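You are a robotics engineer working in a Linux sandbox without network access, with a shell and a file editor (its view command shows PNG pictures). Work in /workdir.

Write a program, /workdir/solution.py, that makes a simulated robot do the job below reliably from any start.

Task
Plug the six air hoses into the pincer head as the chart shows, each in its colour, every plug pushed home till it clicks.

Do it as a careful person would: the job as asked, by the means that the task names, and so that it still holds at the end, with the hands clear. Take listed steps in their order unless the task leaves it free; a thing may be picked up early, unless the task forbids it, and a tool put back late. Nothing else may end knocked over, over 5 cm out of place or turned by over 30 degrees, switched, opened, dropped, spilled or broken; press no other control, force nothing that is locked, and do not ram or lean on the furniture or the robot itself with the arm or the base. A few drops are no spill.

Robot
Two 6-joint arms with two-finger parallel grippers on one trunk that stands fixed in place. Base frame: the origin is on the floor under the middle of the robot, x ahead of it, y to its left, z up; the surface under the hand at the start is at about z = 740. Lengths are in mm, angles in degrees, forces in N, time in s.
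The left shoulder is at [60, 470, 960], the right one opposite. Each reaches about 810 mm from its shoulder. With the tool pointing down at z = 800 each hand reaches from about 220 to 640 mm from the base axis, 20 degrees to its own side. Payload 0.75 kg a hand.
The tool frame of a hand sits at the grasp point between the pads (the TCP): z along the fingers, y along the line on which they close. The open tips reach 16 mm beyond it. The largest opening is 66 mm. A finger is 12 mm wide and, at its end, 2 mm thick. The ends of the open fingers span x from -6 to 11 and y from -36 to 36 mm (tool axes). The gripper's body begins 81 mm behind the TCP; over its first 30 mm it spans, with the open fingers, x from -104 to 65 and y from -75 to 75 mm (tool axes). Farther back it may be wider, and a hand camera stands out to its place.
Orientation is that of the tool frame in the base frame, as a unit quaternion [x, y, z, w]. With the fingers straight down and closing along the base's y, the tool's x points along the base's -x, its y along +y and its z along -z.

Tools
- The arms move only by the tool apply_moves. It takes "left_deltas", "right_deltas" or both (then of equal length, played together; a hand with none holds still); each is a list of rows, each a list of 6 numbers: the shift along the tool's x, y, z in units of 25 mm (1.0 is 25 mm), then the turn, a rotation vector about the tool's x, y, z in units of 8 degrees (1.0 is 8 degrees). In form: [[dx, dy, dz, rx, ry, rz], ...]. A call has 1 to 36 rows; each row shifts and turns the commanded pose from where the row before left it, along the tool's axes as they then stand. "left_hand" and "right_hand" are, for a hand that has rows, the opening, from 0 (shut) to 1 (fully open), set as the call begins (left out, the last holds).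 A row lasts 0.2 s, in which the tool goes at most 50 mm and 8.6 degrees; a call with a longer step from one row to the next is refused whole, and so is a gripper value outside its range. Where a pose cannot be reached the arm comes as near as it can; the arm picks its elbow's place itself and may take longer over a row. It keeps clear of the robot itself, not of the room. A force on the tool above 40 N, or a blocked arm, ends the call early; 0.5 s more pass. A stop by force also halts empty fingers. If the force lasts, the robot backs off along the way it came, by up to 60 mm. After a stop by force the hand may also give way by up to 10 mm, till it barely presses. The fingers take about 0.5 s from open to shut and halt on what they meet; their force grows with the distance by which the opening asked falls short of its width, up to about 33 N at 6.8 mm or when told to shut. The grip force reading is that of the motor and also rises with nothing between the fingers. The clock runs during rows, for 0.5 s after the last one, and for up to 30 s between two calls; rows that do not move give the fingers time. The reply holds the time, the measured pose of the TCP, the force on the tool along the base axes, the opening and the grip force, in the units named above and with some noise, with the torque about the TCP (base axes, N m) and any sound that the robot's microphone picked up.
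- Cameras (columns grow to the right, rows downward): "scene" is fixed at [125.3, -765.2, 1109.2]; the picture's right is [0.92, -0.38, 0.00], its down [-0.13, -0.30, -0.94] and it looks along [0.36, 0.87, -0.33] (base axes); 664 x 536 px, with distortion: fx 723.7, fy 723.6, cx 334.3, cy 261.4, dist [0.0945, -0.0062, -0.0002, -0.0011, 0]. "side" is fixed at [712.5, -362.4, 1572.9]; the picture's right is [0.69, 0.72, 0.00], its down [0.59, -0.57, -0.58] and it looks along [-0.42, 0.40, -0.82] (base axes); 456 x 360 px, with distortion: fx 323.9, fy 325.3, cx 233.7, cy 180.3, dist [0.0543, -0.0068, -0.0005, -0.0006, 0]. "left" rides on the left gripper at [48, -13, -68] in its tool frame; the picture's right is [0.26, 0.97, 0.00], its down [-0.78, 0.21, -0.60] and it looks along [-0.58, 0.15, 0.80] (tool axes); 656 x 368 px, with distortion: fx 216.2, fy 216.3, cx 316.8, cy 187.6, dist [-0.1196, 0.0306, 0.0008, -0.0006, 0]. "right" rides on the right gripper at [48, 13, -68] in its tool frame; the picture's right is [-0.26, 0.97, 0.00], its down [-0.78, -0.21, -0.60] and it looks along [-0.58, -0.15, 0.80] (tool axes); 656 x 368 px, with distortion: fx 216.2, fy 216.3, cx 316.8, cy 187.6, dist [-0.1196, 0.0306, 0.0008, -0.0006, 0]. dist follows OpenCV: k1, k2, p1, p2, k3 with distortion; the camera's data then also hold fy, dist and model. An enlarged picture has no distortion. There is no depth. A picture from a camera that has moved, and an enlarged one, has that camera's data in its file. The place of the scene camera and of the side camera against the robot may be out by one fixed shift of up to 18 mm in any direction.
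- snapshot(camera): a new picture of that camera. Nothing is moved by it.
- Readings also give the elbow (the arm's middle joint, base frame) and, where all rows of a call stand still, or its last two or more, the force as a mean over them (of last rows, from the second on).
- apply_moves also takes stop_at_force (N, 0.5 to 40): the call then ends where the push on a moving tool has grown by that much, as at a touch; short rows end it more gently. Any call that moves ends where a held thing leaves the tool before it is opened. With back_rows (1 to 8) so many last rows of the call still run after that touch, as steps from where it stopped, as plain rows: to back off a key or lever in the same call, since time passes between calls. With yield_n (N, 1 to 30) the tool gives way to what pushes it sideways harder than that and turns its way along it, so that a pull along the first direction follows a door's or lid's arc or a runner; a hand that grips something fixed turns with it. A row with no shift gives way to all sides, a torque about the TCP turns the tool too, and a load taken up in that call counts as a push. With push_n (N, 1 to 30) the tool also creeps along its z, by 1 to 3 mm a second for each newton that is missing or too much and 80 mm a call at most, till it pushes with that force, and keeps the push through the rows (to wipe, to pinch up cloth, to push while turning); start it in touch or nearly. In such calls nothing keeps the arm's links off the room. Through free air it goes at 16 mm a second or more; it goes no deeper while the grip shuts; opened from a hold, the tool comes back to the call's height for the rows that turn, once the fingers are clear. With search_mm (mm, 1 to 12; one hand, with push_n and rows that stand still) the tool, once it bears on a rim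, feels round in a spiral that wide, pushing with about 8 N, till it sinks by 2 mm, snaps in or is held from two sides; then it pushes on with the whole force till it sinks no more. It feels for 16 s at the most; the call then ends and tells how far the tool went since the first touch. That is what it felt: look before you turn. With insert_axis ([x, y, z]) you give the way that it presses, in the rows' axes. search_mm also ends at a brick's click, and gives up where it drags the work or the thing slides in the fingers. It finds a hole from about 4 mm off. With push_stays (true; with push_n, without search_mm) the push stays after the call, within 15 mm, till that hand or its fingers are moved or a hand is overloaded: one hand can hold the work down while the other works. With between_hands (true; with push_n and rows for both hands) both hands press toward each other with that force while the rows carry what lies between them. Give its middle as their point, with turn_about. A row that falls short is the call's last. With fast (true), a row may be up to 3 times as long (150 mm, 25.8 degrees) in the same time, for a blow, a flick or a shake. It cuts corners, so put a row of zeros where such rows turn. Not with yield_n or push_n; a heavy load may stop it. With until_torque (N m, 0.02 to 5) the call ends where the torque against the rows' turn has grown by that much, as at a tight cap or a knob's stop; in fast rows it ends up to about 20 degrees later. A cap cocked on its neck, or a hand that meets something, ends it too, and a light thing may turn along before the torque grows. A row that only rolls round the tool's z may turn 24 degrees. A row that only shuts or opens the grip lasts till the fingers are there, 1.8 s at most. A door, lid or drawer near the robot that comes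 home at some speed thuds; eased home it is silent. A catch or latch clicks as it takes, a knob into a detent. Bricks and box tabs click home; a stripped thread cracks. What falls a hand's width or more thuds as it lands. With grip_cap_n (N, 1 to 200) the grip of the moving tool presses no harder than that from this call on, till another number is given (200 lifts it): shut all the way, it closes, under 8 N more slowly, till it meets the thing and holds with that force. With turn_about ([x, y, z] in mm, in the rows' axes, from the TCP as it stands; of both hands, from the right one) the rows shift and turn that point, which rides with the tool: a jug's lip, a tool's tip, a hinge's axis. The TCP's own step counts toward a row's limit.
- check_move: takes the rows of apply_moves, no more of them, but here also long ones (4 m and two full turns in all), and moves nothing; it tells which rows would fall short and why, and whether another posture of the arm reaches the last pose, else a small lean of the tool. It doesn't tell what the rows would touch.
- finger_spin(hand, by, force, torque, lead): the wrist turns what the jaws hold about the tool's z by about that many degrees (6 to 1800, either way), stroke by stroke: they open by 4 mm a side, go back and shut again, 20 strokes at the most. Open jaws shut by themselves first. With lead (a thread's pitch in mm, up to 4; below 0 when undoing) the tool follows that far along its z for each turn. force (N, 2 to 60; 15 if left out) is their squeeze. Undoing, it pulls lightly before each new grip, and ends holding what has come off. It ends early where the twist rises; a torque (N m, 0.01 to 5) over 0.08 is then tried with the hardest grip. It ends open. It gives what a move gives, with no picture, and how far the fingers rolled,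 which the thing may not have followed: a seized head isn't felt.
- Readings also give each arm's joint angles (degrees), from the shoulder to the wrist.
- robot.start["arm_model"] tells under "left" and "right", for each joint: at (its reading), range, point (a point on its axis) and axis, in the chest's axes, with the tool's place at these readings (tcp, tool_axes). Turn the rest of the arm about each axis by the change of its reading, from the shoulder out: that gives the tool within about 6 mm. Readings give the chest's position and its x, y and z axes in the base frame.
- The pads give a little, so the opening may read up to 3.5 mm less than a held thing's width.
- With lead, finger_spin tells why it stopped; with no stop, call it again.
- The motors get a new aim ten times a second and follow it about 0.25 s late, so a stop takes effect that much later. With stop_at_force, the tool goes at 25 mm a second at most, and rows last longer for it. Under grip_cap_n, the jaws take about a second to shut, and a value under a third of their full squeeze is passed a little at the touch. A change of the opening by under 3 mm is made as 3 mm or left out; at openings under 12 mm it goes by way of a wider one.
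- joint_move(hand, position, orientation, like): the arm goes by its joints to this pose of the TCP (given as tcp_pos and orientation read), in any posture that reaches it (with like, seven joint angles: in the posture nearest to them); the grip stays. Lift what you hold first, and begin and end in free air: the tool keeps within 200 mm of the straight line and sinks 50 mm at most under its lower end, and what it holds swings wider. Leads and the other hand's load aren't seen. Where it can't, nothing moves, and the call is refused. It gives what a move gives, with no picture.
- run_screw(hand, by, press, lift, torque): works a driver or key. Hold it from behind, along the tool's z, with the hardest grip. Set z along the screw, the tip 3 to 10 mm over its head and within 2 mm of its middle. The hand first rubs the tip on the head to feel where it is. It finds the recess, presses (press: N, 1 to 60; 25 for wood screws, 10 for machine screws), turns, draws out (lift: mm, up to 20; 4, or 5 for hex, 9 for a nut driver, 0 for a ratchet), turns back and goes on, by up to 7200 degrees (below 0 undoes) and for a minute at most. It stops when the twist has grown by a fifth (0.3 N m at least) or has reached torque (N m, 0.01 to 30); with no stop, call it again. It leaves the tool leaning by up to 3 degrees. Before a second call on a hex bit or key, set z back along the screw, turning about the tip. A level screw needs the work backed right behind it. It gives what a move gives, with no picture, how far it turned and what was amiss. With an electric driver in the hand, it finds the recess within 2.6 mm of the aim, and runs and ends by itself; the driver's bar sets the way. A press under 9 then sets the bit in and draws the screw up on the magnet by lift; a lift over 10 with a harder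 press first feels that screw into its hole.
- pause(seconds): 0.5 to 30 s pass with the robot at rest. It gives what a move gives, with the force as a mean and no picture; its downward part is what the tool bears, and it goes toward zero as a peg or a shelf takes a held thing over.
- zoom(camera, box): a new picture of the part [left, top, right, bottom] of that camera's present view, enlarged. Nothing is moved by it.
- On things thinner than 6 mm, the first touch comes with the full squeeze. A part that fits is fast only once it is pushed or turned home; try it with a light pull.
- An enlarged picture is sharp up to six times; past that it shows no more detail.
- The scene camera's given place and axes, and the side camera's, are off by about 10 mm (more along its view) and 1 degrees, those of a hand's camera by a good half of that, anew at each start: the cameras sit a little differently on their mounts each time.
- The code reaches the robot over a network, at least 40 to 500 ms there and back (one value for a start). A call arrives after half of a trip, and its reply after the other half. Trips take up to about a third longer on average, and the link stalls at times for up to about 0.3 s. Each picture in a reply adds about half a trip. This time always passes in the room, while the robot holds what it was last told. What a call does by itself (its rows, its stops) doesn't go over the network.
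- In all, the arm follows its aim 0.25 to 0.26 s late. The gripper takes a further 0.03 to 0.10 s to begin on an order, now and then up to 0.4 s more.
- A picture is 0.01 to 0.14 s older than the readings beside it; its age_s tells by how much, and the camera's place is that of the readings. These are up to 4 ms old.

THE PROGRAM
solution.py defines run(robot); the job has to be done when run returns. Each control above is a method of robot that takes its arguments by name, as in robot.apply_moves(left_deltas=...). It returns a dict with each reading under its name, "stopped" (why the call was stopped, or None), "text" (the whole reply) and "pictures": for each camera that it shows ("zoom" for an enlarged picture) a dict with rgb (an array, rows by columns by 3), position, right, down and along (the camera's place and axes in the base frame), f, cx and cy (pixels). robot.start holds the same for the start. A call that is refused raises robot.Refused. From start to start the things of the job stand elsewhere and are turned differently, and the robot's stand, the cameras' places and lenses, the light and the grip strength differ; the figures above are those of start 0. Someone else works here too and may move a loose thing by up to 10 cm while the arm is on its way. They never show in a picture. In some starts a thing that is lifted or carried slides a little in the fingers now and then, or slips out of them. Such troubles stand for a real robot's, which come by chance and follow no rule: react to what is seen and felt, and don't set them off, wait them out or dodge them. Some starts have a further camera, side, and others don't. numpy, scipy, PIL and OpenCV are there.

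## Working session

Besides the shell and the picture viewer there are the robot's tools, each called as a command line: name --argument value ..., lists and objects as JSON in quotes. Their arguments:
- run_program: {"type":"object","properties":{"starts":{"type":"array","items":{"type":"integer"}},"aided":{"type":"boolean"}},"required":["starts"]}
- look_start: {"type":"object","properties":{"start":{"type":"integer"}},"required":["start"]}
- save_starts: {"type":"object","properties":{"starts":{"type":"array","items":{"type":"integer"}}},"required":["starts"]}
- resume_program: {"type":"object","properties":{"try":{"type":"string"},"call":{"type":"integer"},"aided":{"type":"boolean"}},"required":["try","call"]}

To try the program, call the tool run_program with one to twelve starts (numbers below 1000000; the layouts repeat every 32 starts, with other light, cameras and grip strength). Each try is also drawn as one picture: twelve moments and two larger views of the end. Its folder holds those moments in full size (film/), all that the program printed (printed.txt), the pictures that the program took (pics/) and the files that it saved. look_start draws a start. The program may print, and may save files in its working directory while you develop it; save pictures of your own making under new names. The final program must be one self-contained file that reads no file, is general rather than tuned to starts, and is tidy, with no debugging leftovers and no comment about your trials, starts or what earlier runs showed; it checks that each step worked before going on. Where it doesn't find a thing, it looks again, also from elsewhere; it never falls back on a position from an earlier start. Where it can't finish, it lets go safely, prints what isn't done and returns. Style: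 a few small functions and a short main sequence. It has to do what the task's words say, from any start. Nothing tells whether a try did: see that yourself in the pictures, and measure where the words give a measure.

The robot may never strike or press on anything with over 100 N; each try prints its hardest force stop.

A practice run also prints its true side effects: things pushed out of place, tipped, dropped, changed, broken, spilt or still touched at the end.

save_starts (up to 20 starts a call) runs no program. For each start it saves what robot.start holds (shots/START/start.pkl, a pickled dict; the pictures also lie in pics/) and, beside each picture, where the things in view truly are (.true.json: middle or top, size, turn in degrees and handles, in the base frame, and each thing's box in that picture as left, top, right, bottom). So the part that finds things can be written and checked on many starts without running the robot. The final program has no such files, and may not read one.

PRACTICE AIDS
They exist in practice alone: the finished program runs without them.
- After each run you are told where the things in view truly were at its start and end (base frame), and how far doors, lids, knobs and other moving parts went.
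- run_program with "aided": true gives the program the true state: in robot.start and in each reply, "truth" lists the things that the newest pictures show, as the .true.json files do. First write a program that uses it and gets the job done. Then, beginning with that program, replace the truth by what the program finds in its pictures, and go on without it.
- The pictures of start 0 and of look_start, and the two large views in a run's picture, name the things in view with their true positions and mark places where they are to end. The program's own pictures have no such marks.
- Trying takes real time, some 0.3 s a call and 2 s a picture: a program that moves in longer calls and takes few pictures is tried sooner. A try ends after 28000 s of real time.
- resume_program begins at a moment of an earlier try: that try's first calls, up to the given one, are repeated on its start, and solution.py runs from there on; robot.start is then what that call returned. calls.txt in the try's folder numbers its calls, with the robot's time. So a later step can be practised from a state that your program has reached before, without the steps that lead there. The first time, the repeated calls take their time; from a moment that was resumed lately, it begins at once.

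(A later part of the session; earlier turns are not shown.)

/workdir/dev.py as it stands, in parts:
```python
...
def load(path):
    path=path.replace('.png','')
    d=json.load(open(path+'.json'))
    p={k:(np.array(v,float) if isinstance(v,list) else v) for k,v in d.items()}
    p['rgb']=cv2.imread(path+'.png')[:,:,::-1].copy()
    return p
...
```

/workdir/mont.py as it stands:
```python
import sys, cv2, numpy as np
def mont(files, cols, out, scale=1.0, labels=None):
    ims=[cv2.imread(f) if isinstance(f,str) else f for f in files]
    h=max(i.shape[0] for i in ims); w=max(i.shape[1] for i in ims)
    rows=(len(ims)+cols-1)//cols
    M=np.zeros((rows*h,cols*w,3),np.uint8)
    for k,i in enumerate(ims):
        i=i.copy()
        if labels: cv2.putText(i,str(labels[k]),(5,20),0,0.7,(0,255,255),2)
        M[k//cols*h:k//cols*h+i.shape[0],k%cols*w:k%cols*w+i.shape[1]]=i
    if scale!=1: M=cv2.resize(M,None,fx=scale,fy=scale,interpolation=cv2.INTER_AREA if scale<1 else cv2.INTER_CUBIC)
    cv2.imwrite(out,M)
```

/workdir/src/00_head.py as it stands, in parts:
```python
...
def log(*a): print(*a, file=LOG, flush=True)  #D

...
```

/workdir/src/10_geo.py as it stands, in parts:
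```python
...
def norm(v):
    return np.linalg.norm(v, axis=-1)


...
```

```bash
cd /workdir; cat > lg.sh <<'E'
#!/bin/bash
# compact log
grep -v '^   [lr] \|  press\|^route\|^plugs\|^sight' runs/$1/log.txt | cut -c1-${2:-150}
E
chmod +x lg.sh; for s in 6 21 3; do echo "== $s"; ./lg.sh 030_start$s 120 | grep -v '^above\|^started\|^HOME\|^held\|^PORT'; done
```

```text
== 6
cal left 15 [340.6 -53.8 781.9] [ 9.4  5.7  1.  -0.1  0.1  1.2 -0.2  0.  -0.3  1.2 -0.9 -1.3  1.6 -1.6 -7.6  0.1 -0.2  0
cal right 16 [337.4 -46.  778.9] [12.5 -2.2  4.1  0.3 -0.1  0.5 -0.1  0.   0.2  1.8 -1.3 -0.7 -2.3 -1.3  8.4 -0.3 -0.1 -
HOSE ('3', 'TOE red', 'left') 204.7
near red[171.3 198.  -36.2]h-125p0s0.49 (42, 16, 180)
near red[173.7 196.8 -36.2]h-114p3s0.52
shut [ 5.6  2.6 19.7] [7.4 0.  6.7]
hanging [ 13.8  49.9 205. ] [red[  4.5  62.9 205.6]h-137p-85s0.58, red[  4.5  62.9 205.6]h-137p-86s0.58]
shut [11.  -1.3 13.8] [7.5 0.  6.7]
HOSE ('5', 'TOE blue', 'right') 385.6
near blue[ 188.6 -203.8  -36.2]h102p0s0.58 (42, 0, 180)
near blue[ 188.5 -204.3  -35.8]h103p1s0.57
shut [ 8.3 -2.1 17.3] [ 7.4 -0.1  6.7]
hanging [  7.7  52.7 205. ] [blue[ 14.   37.7 210.5]h61p-87s0.27, blue[ 60.3  88.9 169.6]h-32p-49s0.23, blue[ 21.5  41.9
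TROUBLE the hose's free end was not seen
hanging [  7.7  52.7 205. ] [blue[ 10.1  41.7 207.5]h94p-87s0.45, blue[ 25.6  80.9 155.3]h89p-60s0.16]
shut [ 9.   0.8 13.7] [7.5 0.  6.7]
HOSE ('2', 'LEFT red', 'right') 610.9
near red[ -40.7 -188.2  -36.2]h78p0s0.49 (42, 0, 180)
near red[ -40.1 -188.8  -36.2]h78p0s0.55
shut [ 7.   0.5 16.5] [7.4 0.  6.7]
hanging [  7.7  52.7 205. ] [red[ 11.9  56.  204.7]h94p-88s0.41, red[ 49.4 119.4 189.3]h-172p-66s0.19, red[ 65.7 115.9 1
TROUBLE the fingers missed the plug
hanging [  7.7  52.7 205. ] [red[  7.6 129.8 212.5]h-114p-80s0.20, red[  7.3  42.3 198.2]h103p-84s0.50, red[ 10.1 123.9 
shut [ 8.8  0.  13.4] [7.5 0.1 6.6]
HOSE ('4', 'RIGHT red', 'left') 842.6
near red[ 81.8 257.3 -36.2]h-97p0s0.40 (42, 0, 180)
near red[ 81.1 257.5 -36.2]h-98p1s0.52
shut [ 6.7  0.7 17.2] [ 7.4 -0.   6.7]
hanging [ 13.8  49.9 205. ] [red[  6.2  56.9 208.9]h-126p-86s0.60, red[ 24.2 -31.6 191.1]h156p-69s0.16, red[ 37.5   1.  
shut [ 8.8  1.  13.2] [7.4 0.  6.7]
HOSE ('1', 'LEFT blue', 'right') 1040.0
near blue[  88.6 -261.5  -36.2]h92p0s0.54 (42, 0, 180)
near blue[  88.9 -261.6  -35.9]h93p0s0.60
shut [ 8.9 -2.2 17.9] [7.5 0.  6.7]
hanging [  7.7  52.7 205. ] [blue[ 14.5  44.1 202.2]h101p-84s0.57, blue[ 21.6  85.3 151.7]h76p-68s0.19, blue[ 14.5  78.9
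shut [10.8 -0.9 13.3] [ 7.5 -0.   6.6]
HOSE ('6', 'RIGHT blue', 'left') 1226.6
near blue[-18.4 239.8 -36.2]h-115p0s0.37 (42, 0, 180)
near blue[-18.2 240.  -35.3]h-115p1s0.55
shut [ 7.2 -0.4 16.3] [ 7.4 -0.1  6.7]
hanging [ 13.8  49.9 205. ] [blue[  6.2  58.9 198.2]h-123p-86s0.62, blue[ 13.7   8.9 159.9]h7p-60s0.15, blue[ 70.2  15. 
shut [ 9.5 -0.6 13.6] [7.5 0.  6.7]
== 21
cal left 10 [ 370.8 -111.   777.1] [ 24.7  10.8   5.8  -0.3  -0.1  -3.5  -0.2  -0.    0.5   5.2  -0.4   2.5   5.   -0.  
cal right 15 [382.8 -97.3 780. ] [13.  -3.6  3.   0.2  0.1 -5.  -0.3  0.   0.1  1.6  1.4  1.2 -1.3  1.4 16.6 -0.2  0.   
HOSE ('3', 'TOE red', 'left') 171.4
near red[211.5 220.8 -36.2]h-122p0s0.57 (0, 16, 180)
near red[212.  223.4 -39. ]h-123p-5s0.53
shut [ 7.2  4.4 15.2] [10. -0. -0.]
hanging [-33.6 100.7 205. ] [red[ -5.6 122.1 182.1]h-136p-76s0.35, red[-53.2  11.3 232.6]h58p-87s0.12, red[-68.   18.1 2
TROUBLE the hose's free end was not seen
hanging [-33.6 100.7 205. ] [red[-42.8  11.7 208.5]h-162p-58s0.10, red[-17.9 100.5 194.3]h-82p-86s0.54, red[-77.5  18.4 
shut [10.6 -0.2 14.6] [7.5 0.1 6.6]
hanging [-23.  105.8 205. ] [red[-29.3 114.2 224. ]h155p-86s0.59, red[-29.3 114.2 224. ]h156p-86s0.59, red[-62.6 134.6 2
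TROUBLE the fingers missed the plug
hanging [-23.  105.8 205. ] [red[-19.5 129.  234.5]h-49p-76s0.25, red[-62.6 125.2 207.5]h21p-73s0.16, red[ -6.7 166.2 15
TROUBLE the hose's free end was not seen
hanging [-23.  105.8 205. ] [red[-35.4 109.4 227.9]h140p-85s0.60, red[-38.9 109.3 190.5]h67p-81s0.17, red[-11.5 169.3 16
TROUBLE the fingers missed the plug
hanging [-23.  105.8 205. ] [red[-60.9 104.4 222.9]h169p-80s0.37, red[-57.8 126.3 205. ]h-54p-74s0.15, red[-51.8 120.  1
TROUBLE the fingers missed the plug
hanging [-23.  105.8 205. ] [red[-20.6 102.  233.4]h-36p-80s0.33, red[ 41.1 162.7 174.7]h-108p-67s0.23, red[-63.4 125.5 
TROUBLE the hose's free end was not seen
== 3
cal right 16 [327.6 -43.9 781.5] [25.7 -5.6  1.4  0.4  0.1 -1.6 -0.3 -0.2 -0.1  3.6  1.4 -2.   1.9  0.9 -8.8  0.1  0.3 -
cal left 15 [334.7 -48.8 779.8] [18.7 -0.4  3.4  0.  -0.5 -1.2 -0.2  0.4  0.2 -0.6  1.4 -0.3 -2.6 -2.8  4.1 -0.3 -0.1  0
HOSE ('3', 'TOE red', 'left') 203.3
near red[167.6 253.8 -36.2]h-105p0s0.53 (42, 0, 180)
near red[169.7 254.3 -36.2]h-94p2s0.57
shut [ 6.3  2.  17.1] [ 7.4 -0.   6.7]
hanging [ 21.3  49.8 205. ] [red[ 17.5  51.6 202.6]h-115p-85s0.40, red[ 65.2 -28.1 202.9]h46p-79s0.19, red[ 65.2 -28.1 2
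shut [ 9.3 -0.7 13.7] [7.4 0.  6.7]
HOSE ('5', 'TOE blue', 'right') 377.5
near blue[ 144.4 -277.5  -36.2]h66p0s0.63 (42, 0, 180)
near blue[ 144.8 -277.8  -36.2]h65p-0s0.61
shut [ 7.3 -0.4 17.5] [7.4 0.  6.7]
hanging [ 22.   48.9 205. ] [blue[ 69.1 109.1 156.5]h-14p-80s0.16, blue[  0.9 121.3 207.1]h-28p-51s0.23, blue[ 15.8  49.
shut [10.9 -0.9 12.8] [ 7.5 -0.   6.6]
HOSE ('2', 'LEFT red', 'right') 546.4
near red[ -72.1 -263.4  -36.2]h87p0s0.57 (42, 0, 180)
near red[ -71.6 -263.8  -36.7]h87p0s0.58
TROUBLE the fingers missed the plug
near red[  68.5 -104.5    7.6]h47p-30s0.50 (0, 0, 0)
near red[ 70.8 -96.9   6.8]h32p-57s0.12
near red[ -72.2 -263.3  -36.2]h87p0s0.57 (42, 0, 180)
near red[ -71.6 -263.7  -36.2]h87p0s0.58
TROUBLE the fingers missed the plug
near red[ -72.2 -263.5  -36.2]h87p0s0.57 (42, 0, 180)
near red[ -71.4 -263.7  -36.2]h87p0s0.58
TROUBLE the fingers missed the plug
near red[ -72.4 -263.4  -36.2]h86p0s0.57 (42, 0, 180)
near red[ -71.6 -263.8  -36.5]h87p0s0.58
TROUBLE the fingers missed the plug
near red[ -72.3 -263.3  -36.2]h86p0s0.57 (42, 0, 180)
near red[ -71.5 -263.5  -36.3]h87p0s0.58
TROUBLE the fingers missed the plug
near red[ -72.  -263.4  -36.2]h86p0s0.57 (42, 0, 180)
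near red[ -71.4 -263.6  -36.3]h87p0s0.58
TROUBLE the fingers missed the plug
```

```bash
cd /workdir; grep -A12 "HOSE ('2'" runs/030_start3/log.txt | cut -c1-170; grep -A16 "near red\[ -71.6 -263.8  -36.7" runs/030_start3/log.txt | cut -c1-170 | tail -8; for s in 18 1 9 0 28; do echo "== $s"; ./lg.sh 030_start$s 110 | grep -v '^HOME\|^cal' | grep -B7 TROUBLE | head -${N:-60}; done 2>&1 | head -150
```

```text
HOSE ('2', 'LEFT red', 'right') 546.4
   r 554.3 p [  52.4 -359.8  156.5] e [2.4 0.2 6.5] F [-1.8  0.6  1.1] q [-11   4 120  43  72  57] w 65.5 
plugs [red[ -72.1 -263.4  -36.2]h87p0s0.57, red[-120.  -248.2  -36.2]h90p0s0.58, red[  69.2 -102.9    6.8]h31p-0s0.36, red[  62.7 -107.3    6.8]h-147p-0s0.34]
   r 560.4 p [ -64.7 -281.6    2.3] e [ 8.3 -0.3  2.3] F [ 1.9 -0.2  1.8] q [  3  17 153  86  42  15] w 23.8 
near red[ -72.1 -263.4  -36.2]h87p0s0.57 (42, 0, 180)
near red[ -71.6 -263.8  -36.7]h87p0s0.58
   r 562.1 p [ -67.8 -281.4    2. ] e [ 4.7  0.2 16.4] F [2.4 0.4 1.7] q [  3  17 153  85  42  15] w 23.8  right hand out of reach, approached as far as the arm can: row 
   r 563.1 p [ -68.1 -281.4    1.9] e [ 4.4  0.2 16.3] F [ 0.5 -0.4  1.5] q [  3  17 153  85  42  14] w 23.8  right hand out of reach, approached as far as the arm can: r
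   r 564.1 p [ -68.3 -281.5    1.8] e [ 4.2  0.1 16.2] F [ 1.7 -0.5  2.4] q [  3  17 153  85  42  14] w 23.8  right hand out of reach, approached as far as the arm can: r
   r 565.2 p [ -68.3 -281.6    1.5] e [ 4.2 -0.  15.9] F [0.7 0.6 1. ] q [  3  17 153  85  42  14] w 23.8  right hand out of reach, approached as far as the arm can: row 
   r 566.3 p [ -68.5 -281.6    1.3] e [ 4.  -0.  15.7] F [ 0.3 -0.3  1.8] q [  3  17 153  85  42  14] w 23.8  right hand out of reach, approached as far as the arm can: r
   r 567.4 p [ -68.6 -281.6    1.3] e [ 3.9 -0.  31.7] F [1.1 0.3 1.8] q [  3  17 153  85  42  14] w 23.8  right hand out of reach, approached as far as the arm can: row 
   r 569.4 p [ -68.3 -281.4    1.2] e [ 0.4  0.2 -0.1] F [2.  0.6 2.3] q [  3  17 153  86  42  14] w 0.0 
   r 571.5 p [ -70.5 -281.2    0.8] e [-2.2  0.2 -0.4] F [0.1 0.7 1.5] q [  3  17 154  85  42  14] w 28.1 
   r 573.5 p [ -80.3 -320.6   72.4] e [-7.5  1.  -2.7] F [-0.3  1.6 -5. ] q [ -8  -4 154  56  53  41] w 28.1 
   r 576.9 p [  50.6 -361.1  151.6] e [ 0.6 -1.1  1.6] F [-4.5  0.9 -0.5] q [-12   4 120  44  72  57] w 65.9 
plugs [red[ -72.4 -263.4  -36.2]h88p0s0.57, red[-120.3 -248.1  -36.2]h90p0s0.58, red[  68.5 -104.5    7.6]h47p-30s0.50, red[  65.  -103.3    6.8]h-136p31s0.50]
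route right 15 lift 18.0 0.0 18.0
   r 586.9 p [  77.  -107.    42.5] e [ 5.1 -6.  -3.6] F [-8.8 -8.4  0.7] q [ 44  57  48  -2 106  -3] w 24.2 
near red[  68.5 -104.5    7.6]h47p-30s0.50 (0, 0, 0)
near red[ 70.8 -96.9   6.8]h32p-57s0.12
== 18
HOSE ('3', 'TOE red', 'left') 181.6
near red[232.6 219.3 -36.2]h-123p0s0.64 (0, 24, 180)
near red[234.5 219.3 -36.1]h-114p-1s0.59
shut [ 6.6  1.  14.9] [10.   0.1  0. ]
hanging [-42.    4.8 205. ] [red[-54.7  31.5 174.2]h-137p-77s0.32, red[-34.3 -78.9 199.4]h-118p-85s0.10, red[ 
TROUBLE the hose's free end was not seen
hanging [-42.    4.8 205. ] [red[-52.9  -3.2 191. ]h-79p-86s0.49, red[ -0.9 -71.  184.8]h66p-64s0.20, red[ 14.
shut [ 9.6  0.9 14.8] [7.5 0.  6.7]
TROUBLE stopped in row 34 (left hand): the held thing left the tool; the commanded pose is now the measured on
hanging [-57.7  -1.4 205. ] [red[-29.9  77.3 202. ]h-178p-80s0.18, red[-65.1  38.7 186.1]h101p-55s0.15, red[-3
TROUBLE the hose's free end was not seen
hanging [-57.7  -1.4 205. ] [red[-32.4  78.2 203.2]h-161p-86s0.17, red[-72.2  71.5 192.3]h42p-49s0.14, red[-66
TROUBLE the hose's free end was not seen
hanging [-57.7  -1.4 205. ] [red[-31.   77.7 202.1]h-157p-84s0.17, red[-68.1  67.6 214.4]h-33p-67s0.19, red[-7
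TROUBLE the hose's free end was not seen
hanging [-57.7  -1.4 205. ] [red[-20.4  74.1 198.8]h-178p-79s0.19, red[-68.6  67.  214.2]h-54p-80s0.17, red[-3
TROUBLE the hose's free end was not seen
== 1
shut [ 7.1  3.2 17.7] [ 7.4 -0.   6.7]
hanging [-93.9 -95.9 205. ] [red[-90.9 -99.1 204.4]h-114p-87s0.60, red[-101.5 -180.   224.4]h126p-74s0.19, red
shut [11.3 -0.2 13.1] [7.5 0.  6.6]
PORT TOE red right 60 9
held [10.9  0.4 13.2] tip [26.9  0.5 26.8] ang 40.4 0.3 [0.52, 0.55, 0.55]
above [-1.   0.3  4. ]
started [-0.9  0.6 -1.1]
TROUBLE the plug did not enter port TOE red
PORT TOE red right 70 9
held [ 9.3 -0.3 13.8] tip [22.6 -0.5 30.1] ang 50.7 -0.6 [0.54, 0.54, 0.54]
above [-0.3 -0.2  1.9]
started [ 0.4  0.7 -1.3]
TROUBLE the plug did not enter port TOE red
--
held [ 7.9  0.4 17.2] tip [22.9  0.1 31.9] ang 44.2 -0.7 [0.47, 0.47, 0.47]
above [ 0.4 -0.5  2.8]
started [-0.2  0.3 -7.3]
PORT 3 right 60 26
held [10.1  0.1 12. ] tip [26.6  0.2 25. ] ang 38.2 0.2 [0.55, 0.55, 0.55]
above [-0.6  0.4  2. ]
started [-2.   2.9 -0.5]
TROUBLE the plug did not enter port 3
--
started [ 0.5  1.2 -7.1]
HOSE ('5', 'TOE blue', 'right') 461.3
near blue[ 165.4 -208.5  -36.2]h101p0s0.55 (20, -16, 180)
near blue[ 165.3 -208.1  -35.1]h103p-0s0.61
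shut [ 7.5  0.5 16.2] [9.4 0.  3.4]
hanging [ -84.9 -104.2  205. ] [blue[-67.4 -23.2 174.8]h-162p-59s0.17, blue[-92.1 -96.8 196.1]h77p-84s0.38, bl
shut [ 9.6  0.1 14. ] [ 7.4 -0.   6.7]
TROUBLE stopped in row 32 (right hand): the held thing left the tool; the commanded pose is now the measured o
hanging [-93.9 -95.9 205. ] [blue[ -67.8 -161.2  170.8]h-177p-61s0.19, blue[ -73.3 -162.   175. ]h-163p-60s0.1
TROUBLE the hose's free end was not seen
hanging [-93.9 -95.9 205. ] [blue[ -76.7 -165.5  175.6]h179p-68s0.17, blue[ -81.6 -166.6  176.6]h-167p-46s0.17
TROUBLE the hose's free end was not seen
hanging [-93.9 -95.9 205. ] [blue[ -70.  -163.1  171.7]h-179p-62s0.18, blue[ -70.  -163.1  171.7]h-179p-62s0.1
TROUBLE the hose's free end was not seen
hanging [-93.9 -95.9 205. ] [blue[ -71.7 -163.9  173.5]h-180p-61s0.18, blue[ -71.7 -163.9  173.5]h-180p-61s0.1
TROUBLE the hose's free end was not seen
hanging [-93.9 -95.9 205. ] [blue[ -74.  -163.1  174.8]h-178p-66s0.19, blue[ -74.  -163.1  174.8]h-178p-66s0.1
TROUBLE the hose's free end was not seen
== 9
HOSE ('3', 'TOE red', 'left') 193.0
near red[ 53.3 188.3 -36.2]h-88p0s0.47 (42, 0, 180)
near red[ 52.8 188.5 -36.2]h-90p0s0.54
shut [ 6.9  0.5 16.3] [ 7.4 -0.   6.7]
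hanging [-79.7  53.3 205. ] [red[-88.5  33.2 216.7]h31p-83s0.38, red[-19.4 -15.9 182.9]h-160p-79s0.19, red[-19
TROUBLE the fingers missed the plug
--
shut [ 6.8 -3.  15.5] [7.4 0.  6.7]
hanging [-83.7  48.1 205. ] [blue[-89.3  57.8 204.3]h99p-84s0.40, blue[-44.3  62.3 131.9]h-177p-72s0.22, blue[
shut [ 9.5  0.4 14. ] [ 7.4 -0.   6.7]
PORT TOE blue left -50 98
held [ 2.9 -0.2 17.8] tip [18.1 -0.1 32.4] ang 43.9 0.2 [0.12, 0.49, 0.49]
above [-0.2 -0.   3.7]
started [-0.5 -0.  -7.1]
TROUBLE the plug in port TOE blue did not click
--
held [ 7.6 -0.2 16.1] tip [23.8 -0.1 29.4] ang 39.3 0.3 [0.45, 0.46, 0.46]
above [-0.3  0.5  3. ]
started [ 0.2  0.4 -6.6]
HOSE ('2', 'LEFT red', 'right') 657.3
near red[ -47.  -243.6  -36.2]h107p0s0.44 (42, 0, 180)
near red[ -46.5 -244.1  -36.2]h108p1s0.56
shut [ 7.7 -0.4 17. ] [7.4 0.  6.7]
TROUBLE stopped in row 7 (right hand): the held thing left the tool; the commanded pose is now the measured on
--
above [-0.1 -0.2  2.3]
started [-0.6  0.2 -6.5]
HOSE ('4', 'RIGHT red', 'left') 859.9
near red[110.1 223.5 -36.2]h-138p-0s0.55 (0, 0, 180)
near red[112.7 222.8 -37.3]h-127p-2s0.56
shut [ 7.9  1.2 10.6] [10.  0.  0.]
hanging [-79.7  53.3 205. ] [red[-78.1  19.9 204.1]h-13p-76s0.25, red[-102.4  -21.6  207.5]h136p-48s0.15, red[
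TROUBLE the hose's free end was not seen
--
above [0.5 0.1 2. ]
started [ 0.2  0.3 -7.8]
HOSE ('6', 'RIGHT blue', 'left') 1339.4
near blue[-33.2 225.1 -36.2]h-69p0s0.56 (42, 0, 180)
near blue[-33.1 225.2 -35.9]h-69p1s0.58
shut [ 6.8  0.4 16.1] [ 7.4 -0.   6.7]
hanging [-79.7  53.3 205. ] [blue[-86.   43.3 208.1]h27p-88s0.29, blue[-42.6 -24.6 193.5]h-4p-59s0.20, blue[-1
TROUBLE the hose's free end was not seen
--
held [ 7.6 -0.5 13.9] tip [22.4 -0.1 28.7] ang 44.9 1.3 [0.36, 0.37, 0.37]
above [-0.2 -0.4  3.6]
started [ 0.1 -0.2 -6.4]
PORT 6 left -60 235
held [ 7.1 -0.1 16.2] tip [22.7 -0.  30.3] ang 42.2 0.3 [0.39, 0.41, 0.42]
above [-3.1 -4.4  3.8]
started [-7.1 -1.8 -0.6]
TROUBLE the plug did not enter port 6
PORT 6 left -60 235
held [ 6.9  0.2 16.6] tip [22.1  0.6 31. ] ang 43.4 1.1 [0.4, 0.4, 0.4]
above [-0.5  2.   0.8]
started [-2.6 -1.4 -1.1]
TROUBLE the plug did not enter port 6
PORT 6 left -60 238
held [ 6.3  0.1 16.7] tip [20.5  0.5 32.2] ang 47.4 0.9 [0.38, 0.43, 0.43]
above [ 0.6 -1.   4.8]
started [-2.1 -0.9  0. ]
== 0
HOSE ('3', 'TOE red', 'left') 178.8
near red[237.9 237.3 -36.2]h-72p0s0.60 (42, 0, 180)
near red[237.3 237.1 -36.3]h-71p2s0.56
shut [ 6.1  1.4 16.3] [ 7.4 -0.1  6.7]
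hanging [ 18.7 -51.5 205. ] [red[  4.3 -20.3 197.9]h-144p-81s0.35, red[-27.  -84.8 200.6]h-7p-68s0.20, red[  2
TROUBLE the fingers missed the plug
--
HOSE ('5', 'TOE blue', 'right') 378.4
near blue[ 133.3 -231.4  -36.2]h95p1s0.59 (0, 0, 180)
near blue[ 133.1 -232.5  -36. ]h96p-2s0.57
shut [6.8 0.7 9.7] [10.  0.  0.]
hanging [  1.8 -51.2 205. ] [blue[ 23.3 -45.6 192.1]h53p-85s0.58, blue[-26.9  18.7 221.9]h-44p-76s0.18]
shut [10.3 -0.  13.7] [ 7.5 -0.1  6.7]
hanging [ 18.7 -51.5 205. ] [blue[ 24.4 -66.8 205.3]h-93p-78s0.38, blue[ -26.1 -112.8  210. ]h-84p-66s0.18, bl
TROUBLE the fingers missed the plug
--
shut [ 7.7 -1.7 17.3] [7.4 0.  6.7]
hanging [  1.8 -51.2 205. ] [red[-36.8  52.1 213.8]h-66p-50s0.12, red[ 62.9  12.9 156.6]h123p-59s0.17, red[ 15
shut [10.3 -0.2 12.6] [ 7.5 -0.   6.7]
PORT LEFT red left -80 12
held [ 9.7  0.5 13. ] tip [25.1  0.4 27.4] ang 43.0 -0.3 [0.48, 0.49, 0.49]
above [-0.1  0.   3.6]
started [ 0.2 -0.5 -7.3]
TROUBLE stopped in row 4 (left hand): the force on the tool passed its limit at 44 N (the readings are from af
--
above [-0.6 -0.1  2.7]
started [ 0.2  0.  -6.9]
HOSE ('4', 'RIGHT red', 'left') 801.0
```

```bash
cd /workdir; cat > pk.py <<'E'
import sys,glob,json,cv2,numpy as np
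from mont import mont
# fixed-camera pictures (peeks) of runs: pk.py cols run:slice ...
fs=[]
for a in sys.argv[2:]:
    r,sl=(a.split('@')+[':'])[:2]
    f=[x for x in sorted(glob.glob('runs/'+r+'/pics/*.png'),key=lambda x:int(x.split('/')[-1].split('_')[0])) if '/000_' not in x]
    fixed=[np.array(json.load(open(x))['position']) for x in glob.glob('runs/'+r+'/pics/000_s*.json')]
    f=[x for x in f if min(np.linalg.norm(np.array(json.load(open(x[:-3]+'json'))['position'])-p) for p in fixed)<1]
    print(r,[x.split('/')[-1][:4] for x in f]); g=eval('f['+sl+']') if ':' in sl else [f[int(i)] for i in sl.split(',')]
    fs+=g
cols=int(sys.argv[1]); W=1600//cols
ims=[cv2.imread(x) for x in fs]; ims=[cv2.resize(i,(W,int(W*i.shape[0]/i.shape[1])),interpolation=cv2.INTER_AREA) for i in ims]
mont(ims,cols,'v/a.png',1,[x.split('/')[1][9:]+' '+x.split('/')[-1][:4] for x in fs])
E
python3 pk.py 3 030_start18@1:3 030_start1@4:6 030_start21@1:3; grep -B6 -A3 "left the tool" runs/030_start18/log.txt | cut -c1-140 | head -9;  grep -B5 -A1 "left the tool" runs/030_start1/log.txt | cut -c1-140|head -7; grep -B3 -A1 "left the tool" runs/030_start9/log.txt | cut -c1-140
```

```text
030_start18 ['118_', '140_', '151_', '162_', '174_', '185_']
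030_start1 ['128_', '147_', '191_', '222_', '254_', '265_', '276_', '287_', '298_', '309_']
030_start21 ['109_', '131_', '148_', '160_', '177_', '193_', '205_']
   r 282.7 p [-57.5 -15.8 216.7] e [-0.3  0.1 -0.3] F [-2.9 -5.7 -1.2] q [ 54  10 100  26  30 -39] w 32.0 
   r 284.2 p [-53.8  -7.7 207.3] e [ 0.6 -1.1  0.3] F [-3.8 -5.1 -0.6] q [ 54  12  99  26  29 -39] w 32.0 
   r 286.1 p [-53.5  -6.5 208.4] e [0.3 1.1 1.1] F [-2.4 -3.7  0.3] q [ 54  12  99  27  29 -40] w 12.6 
shut [ 9.6  0.9 14.8] [7.5 0.  6.7]
   l 294.1 p [-122.5  105.5  220.3] e [ 0.4 -1.3  9.3] F [1.1 0.5 2.8] q [ 51 -11 127  46  23 -59] w 12.6 
   l 295.1 p [-122.7  105.6  220.1] e [ 0.3 -1.2  9.1] F [0.9 0.4 2.1] q [ 51 -11 127  46  23 -59] w 12.6 
   r 303.1 p [-40.7  33.7 527.4] e [-0.3  1.9 -5.7] F [3.2 3.5 4.7] q [ 48  13  56  52  48 132] w 12.6 stopped in row 34 (left hand): the he
   l 303.1 p [-60.   28.1 245.6] e [-2.3 -0.5 -4.4] F [-0.9  1.   0.2] q [ 51   5 102  35  30 -47] w 0.0 stopped in row 34 (left hand): the 
TROUBLE stopped in row 34 (left hand): the held thing left the tool; the commanded pose is now the measured one
   l 535.3 p [-93.3 -94.  212.2] e [ 0.4 -0.1  0.1] F [-3.7  4.2 -1.3] q [ 53  13  97  25  32 -38] w 32.0 
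   l 537.4 p [-93.6 -94.7 212.8] e [-0.3 -0.7  0.6] F [-3.5  5.7 -0.2] q [ 53  13  96  24  32 -38] w 12.5 
shut [ 9.6  0.1 14. ] [ 7.4 -0.   6.7]
   r 545.6 p [-158.7 -201.3  220.7] e [3.3 5.5 4.7] F [2.9 1.1 0.9] q [ 51  -9 125  45  25 -58] w 12.2 
   r 546.9 p [-158.8 -201.6  220.2] e [3.3 5.2 4.2] F [2.1 1.4 1.4] q [ 51  -9 125  44  25 -57] w 12.2 
   l 554.8 p [ -83.7 -132.3  528.8] e [-1.3 -0.3 -4.2] F [ 0.2 -0.9  2. ] q [ 46  14  54  53  49 130] w 12.5 stopped in row 32 (right hand):
   r 554.8 p [ -97.3 -129.8  247.1] e [-3.4 -3.9 -2.9] F [-1.1  0.   1.1] q [ 51   6 101  35  32 -47] w 0.0 stopped in row 32 (right hand): 
   r 681.0 p [ -40.6 -260.3  -28.9] e [-1.7  0.3 -0.1] F [-6.1 -3.4 10. ] q [  4  38 114  53  56  35] w 12.3 
shut [ 7.7 -0.4 17. ] [7.4 0.  6.7]
   r 683.3 p [ -38.7 -260.3   22.6] e [ 1.9  0.  -8.5] F [ 4.2 -1.2 -3.9] q [  4  29 114  49  60  42] w 12.3 
   r 686.2 p [ -41.4 -259.5  166.3] e [  -2.7    0.8 -369. ] F [-0.7  0.1  0.1] q [  0   8 119  57  70  60] w 0.0 stopped in row 7 (right ha
TROUBLE stopped in row 7 (right hand): the held thing left the tool; the commanded pose is now the measured one
   r 690.2 p [  48.2 -357.7  151.8] e [-1.8  2.3  1.8] F [-5.8  1.3 -0.2] q [-10  21  97  43  76  64] w 65.8 
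```

View /workdir/v/a.png

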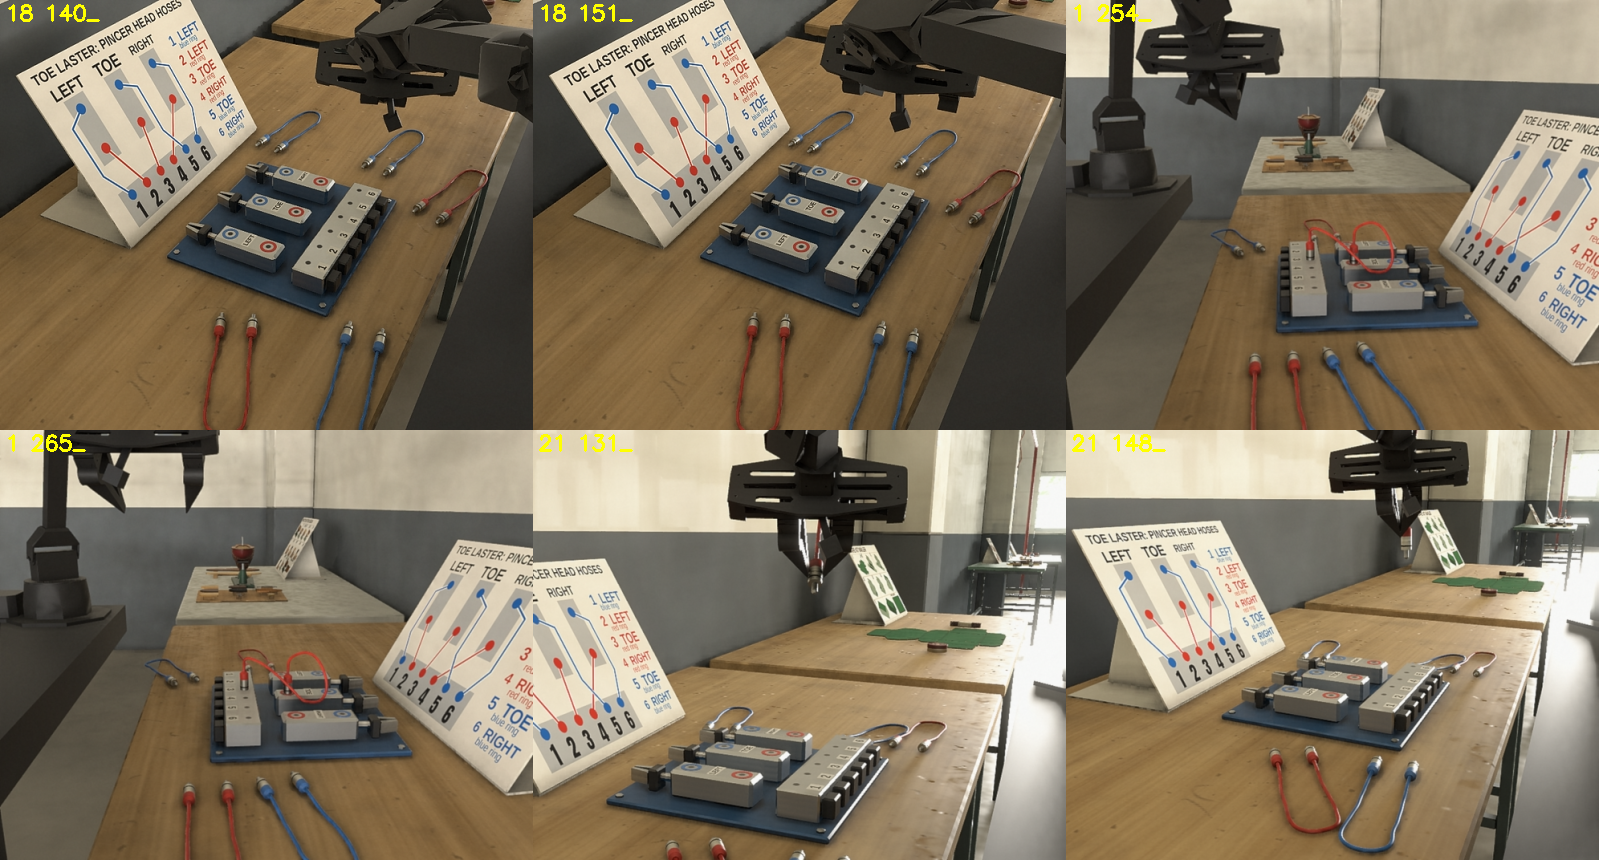

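```bash
cd /workdir; ls; wc -l src/*; cat src/00_head.py src/10_geo.py src/20_kin.py
```

```text
__pycache__
base.py
cal0.py
dev.py
devrun.py
e.py
exp0.py
kin.py
lg.sh
lib.py
log.txt
m1.py
mk.sh
mont.py
old
pairs.py
pics
pk.py
plot.py
runs
shots
show.py
solution.py
src
start0
t.py
t2.py
truth.py
v
vis0.py
vis1.py
   25 src/00_head.py
   52 src/10_geo.py
   52 src/20_kin.py
  147 src/30_arm.py
   84 src/40_view.py
   84 src/50_plug.py
  102 src/60_cell.py
   53 src/65_find.py
  144 src/70_pick.py
  108 src/75_insert.py
   54 src/80_job.py
  905 total
import cv2
import numpy as np
from scipy.optimize import least_squares
from scipy.spatial.transform import Rotation
import pickle  #D
np.set_printoptions(suppress=True, precision=1, linewidth=200)  #D
LOG = open('log.txt', 'a')  #D
def log(*a): print(*a, file=LOG, flush=True)  #D

# The chart, middle hoses first, each with the arm that takes it to the numbered row.
CHART = [("3", "TOE red", "left"), ("5", "TOE blue", "right"), ("2", "LEFT red", "right"),
         ("4", "RIGHT red", "left"), ("1", "LEFT blue", "right"), ("6", "RIGHT blue", "left")]

# The head's frame: origin in the middle of the numbered row, x towards the pincers, z up.
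PORTS = {str(i + 1): (0, 100 - 40 * i) for i in range(6)}
PORTS.update({f"{name} {colour}": (x, y) for colour, x in (("red", 67), ("blue", 132))
              for name, y in (("LEFT", 95), ("TOE", 0), ("RIGHT", -95))})
PORTS = {name: np.array([x, y, 0.0]) for name, (x, y) in PORTS.items()}
HOLES = np.array(list(PORTS.values()))
TABLE = -43.0
# Solid parts as (x from, x to, y from, y to, top).
BLOCKS = np.array([(-52, 215, -148, 148, -35), (-47, 16, -118, 118, 0)]
                  + [(50, 148, y - 18, y + 18, 0) for y in (-95, 0, 95)]
                  + [(148, 215, y - 14, y + 14, -6) for y in (-95, 0, 95)]
                  + [(x, 450, -220, 220, top) for x, top in ((255, 55), (295, 155), (335, 240))], float)


# ---------------------------------------------------------------- geometry

X, Y, Z = np.eye(3)


def frame(R=np.eye(3), p=(0, 0, 0)):
    M = np.eye(4)
    M[:3, :3], M[:3, 3] = R, p
    return M


def inv(M):
    return frame(M[:3, :3].T, -M[:3, :3].T @ M[:3, 3])


def rot(axis, degrees=1):
    return cv2.Rodrigues(np.radians(degrees) * np.asarray(axis, float))[0]


def to_vec(M):
    return np.r_[M[:3, 3], np.degrees(cv2.Rodrigues(M[:3, :3])[0].ravel())]


def from_vec(v):
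    return frame(rot(v[3:]), v[:3])


def apply(M, points):
    return np.asarray(points) @ M[:3, :3].T + M[:3, 3]


def shifted(M, v):
    return frame(M[:3, :3], M[:3, 3] + v)


def norm(v):
    return np.linalg.norm(v, axis=-1)


def unit(v):
    return v / (norm(v)[..., None] + 1e-12)


def heading(v):
    return np.degrees(np.arctan2(v[1], v[0]))


def leaning(yaw, tilt, roll=0):
    """Fingers down, leaning by tilt towards yaw; the camera is underneath at roll 0, on top at 180."""
    return rot(Z, yaw) @ rot(Y, -tilt) @ np.diag([-1.0, 1, -1]) @ rot(Z, roll)


# ---------------------------------------------------------------- kinematics

SIGN = {"left": -1, "right": 1}
UPPER, FORE, HAND = np.hypot(300, 60), 300.0, 199.7
LOW, HIGH = np.array([[-170, -100, 5, -168, 12, -168], [170, 68, 172, 168, 121, 168.0]])
REACH = 596
STIFFNESS = np.array([50, 270, 225, 45, 45, 15.0])


def shoulder(side):
    return np.array([60, -470 * SIGN[side], 960.0])


def forward(side, q):
    s = SIGN[side]
    upper = rot(Z, s * q[0]) @ rot(Y, q[1])
    fore = upper @ rot(Y, q[2])
    R = fore @ rot(Z, s * q[3]) @ rot(Y, q[4]) @ rot(Z, s * q[5])
    return frame(R, shoulder(side) + upper @ [60, 0, 300] + FORE * fore[:, 2] + HAND * R[:, 2])


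def inverse(side, M):
    """Joint angles with the elbow up and the wrist unflipped; a pose too far away is approached."""
    s, w = SIGN[side], M[:3, 3] - HAND * M[:3, 2] - shoulder(side)
    d = min(norm(w), REACH + 6)
    zenith = np.arctan2(norm(w[:2]), w[2])
    upper = np.degrees(zenith - np.arccos((UPPER ** 2 + d * d - FORE ** 2) / (2 * UPPER * d)) - np.arctan(0.2))
    fore = np.degrees(zenith + np.arccos((FORE ** 2 + d * d - UPPER ** 2) / (2 * FORE * d)))
    R = (rot(Z, heading(w)) @ rot(Y, fore)).T @ M[:3, :3]
    return np.array([s * heading(w), upper, fore - upper, s * heading(R[:2, 2]),
                     np.degrees(np.arccos(np.clip(R[2, 2], -1, 1))), s * heading(R[2, :2] * [-1, 1])])


def lead_for(side, q, point, force):
    """Degrees by which the joints must be aimed ahead for a point of the tool to push with this force."""
    torques = [(apply(forward(side, q + e), point) - apply(forward(side, q - e), point)) @ force / 1000 / np.radians(2)
               for e in np.eye(6)]
    return np.degrees(torques / STIFFNESS)


def hand_outline(opening):
    """Points on the hand's outer edges in the tool frame."""
    w, edges = opening / 2, []
    for y in (-27, 0, 27):
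        edges += [[(-40, y, -80), (-104, y, -98), (-116, y, -121), (-75, y, -140), (-35, y, -200)],
                  [(30, y, -75), (54, y, -72), (62, y, -83), (35, y, -200)]]
    for s, t in ((1, 1), (1, -1), (-1, 1), (-1, -1)):
        edges += [[(4 + 5 * t, s * (w + 2), 16), (3 + 13 * t, s * (w + 13), -13), (28 * t, s * (w + 21), -50),
                   (24 * t, 77 * s, -73), (24 * t, 77 * s, -99)], [(4 + 5 * t, s * w, 16), (28 * t, s * w, -50)]]
    return np.vstack([np.linspace(a, b, 6) for edge in edges for a, b in zip(edge, edge[1:])])
```

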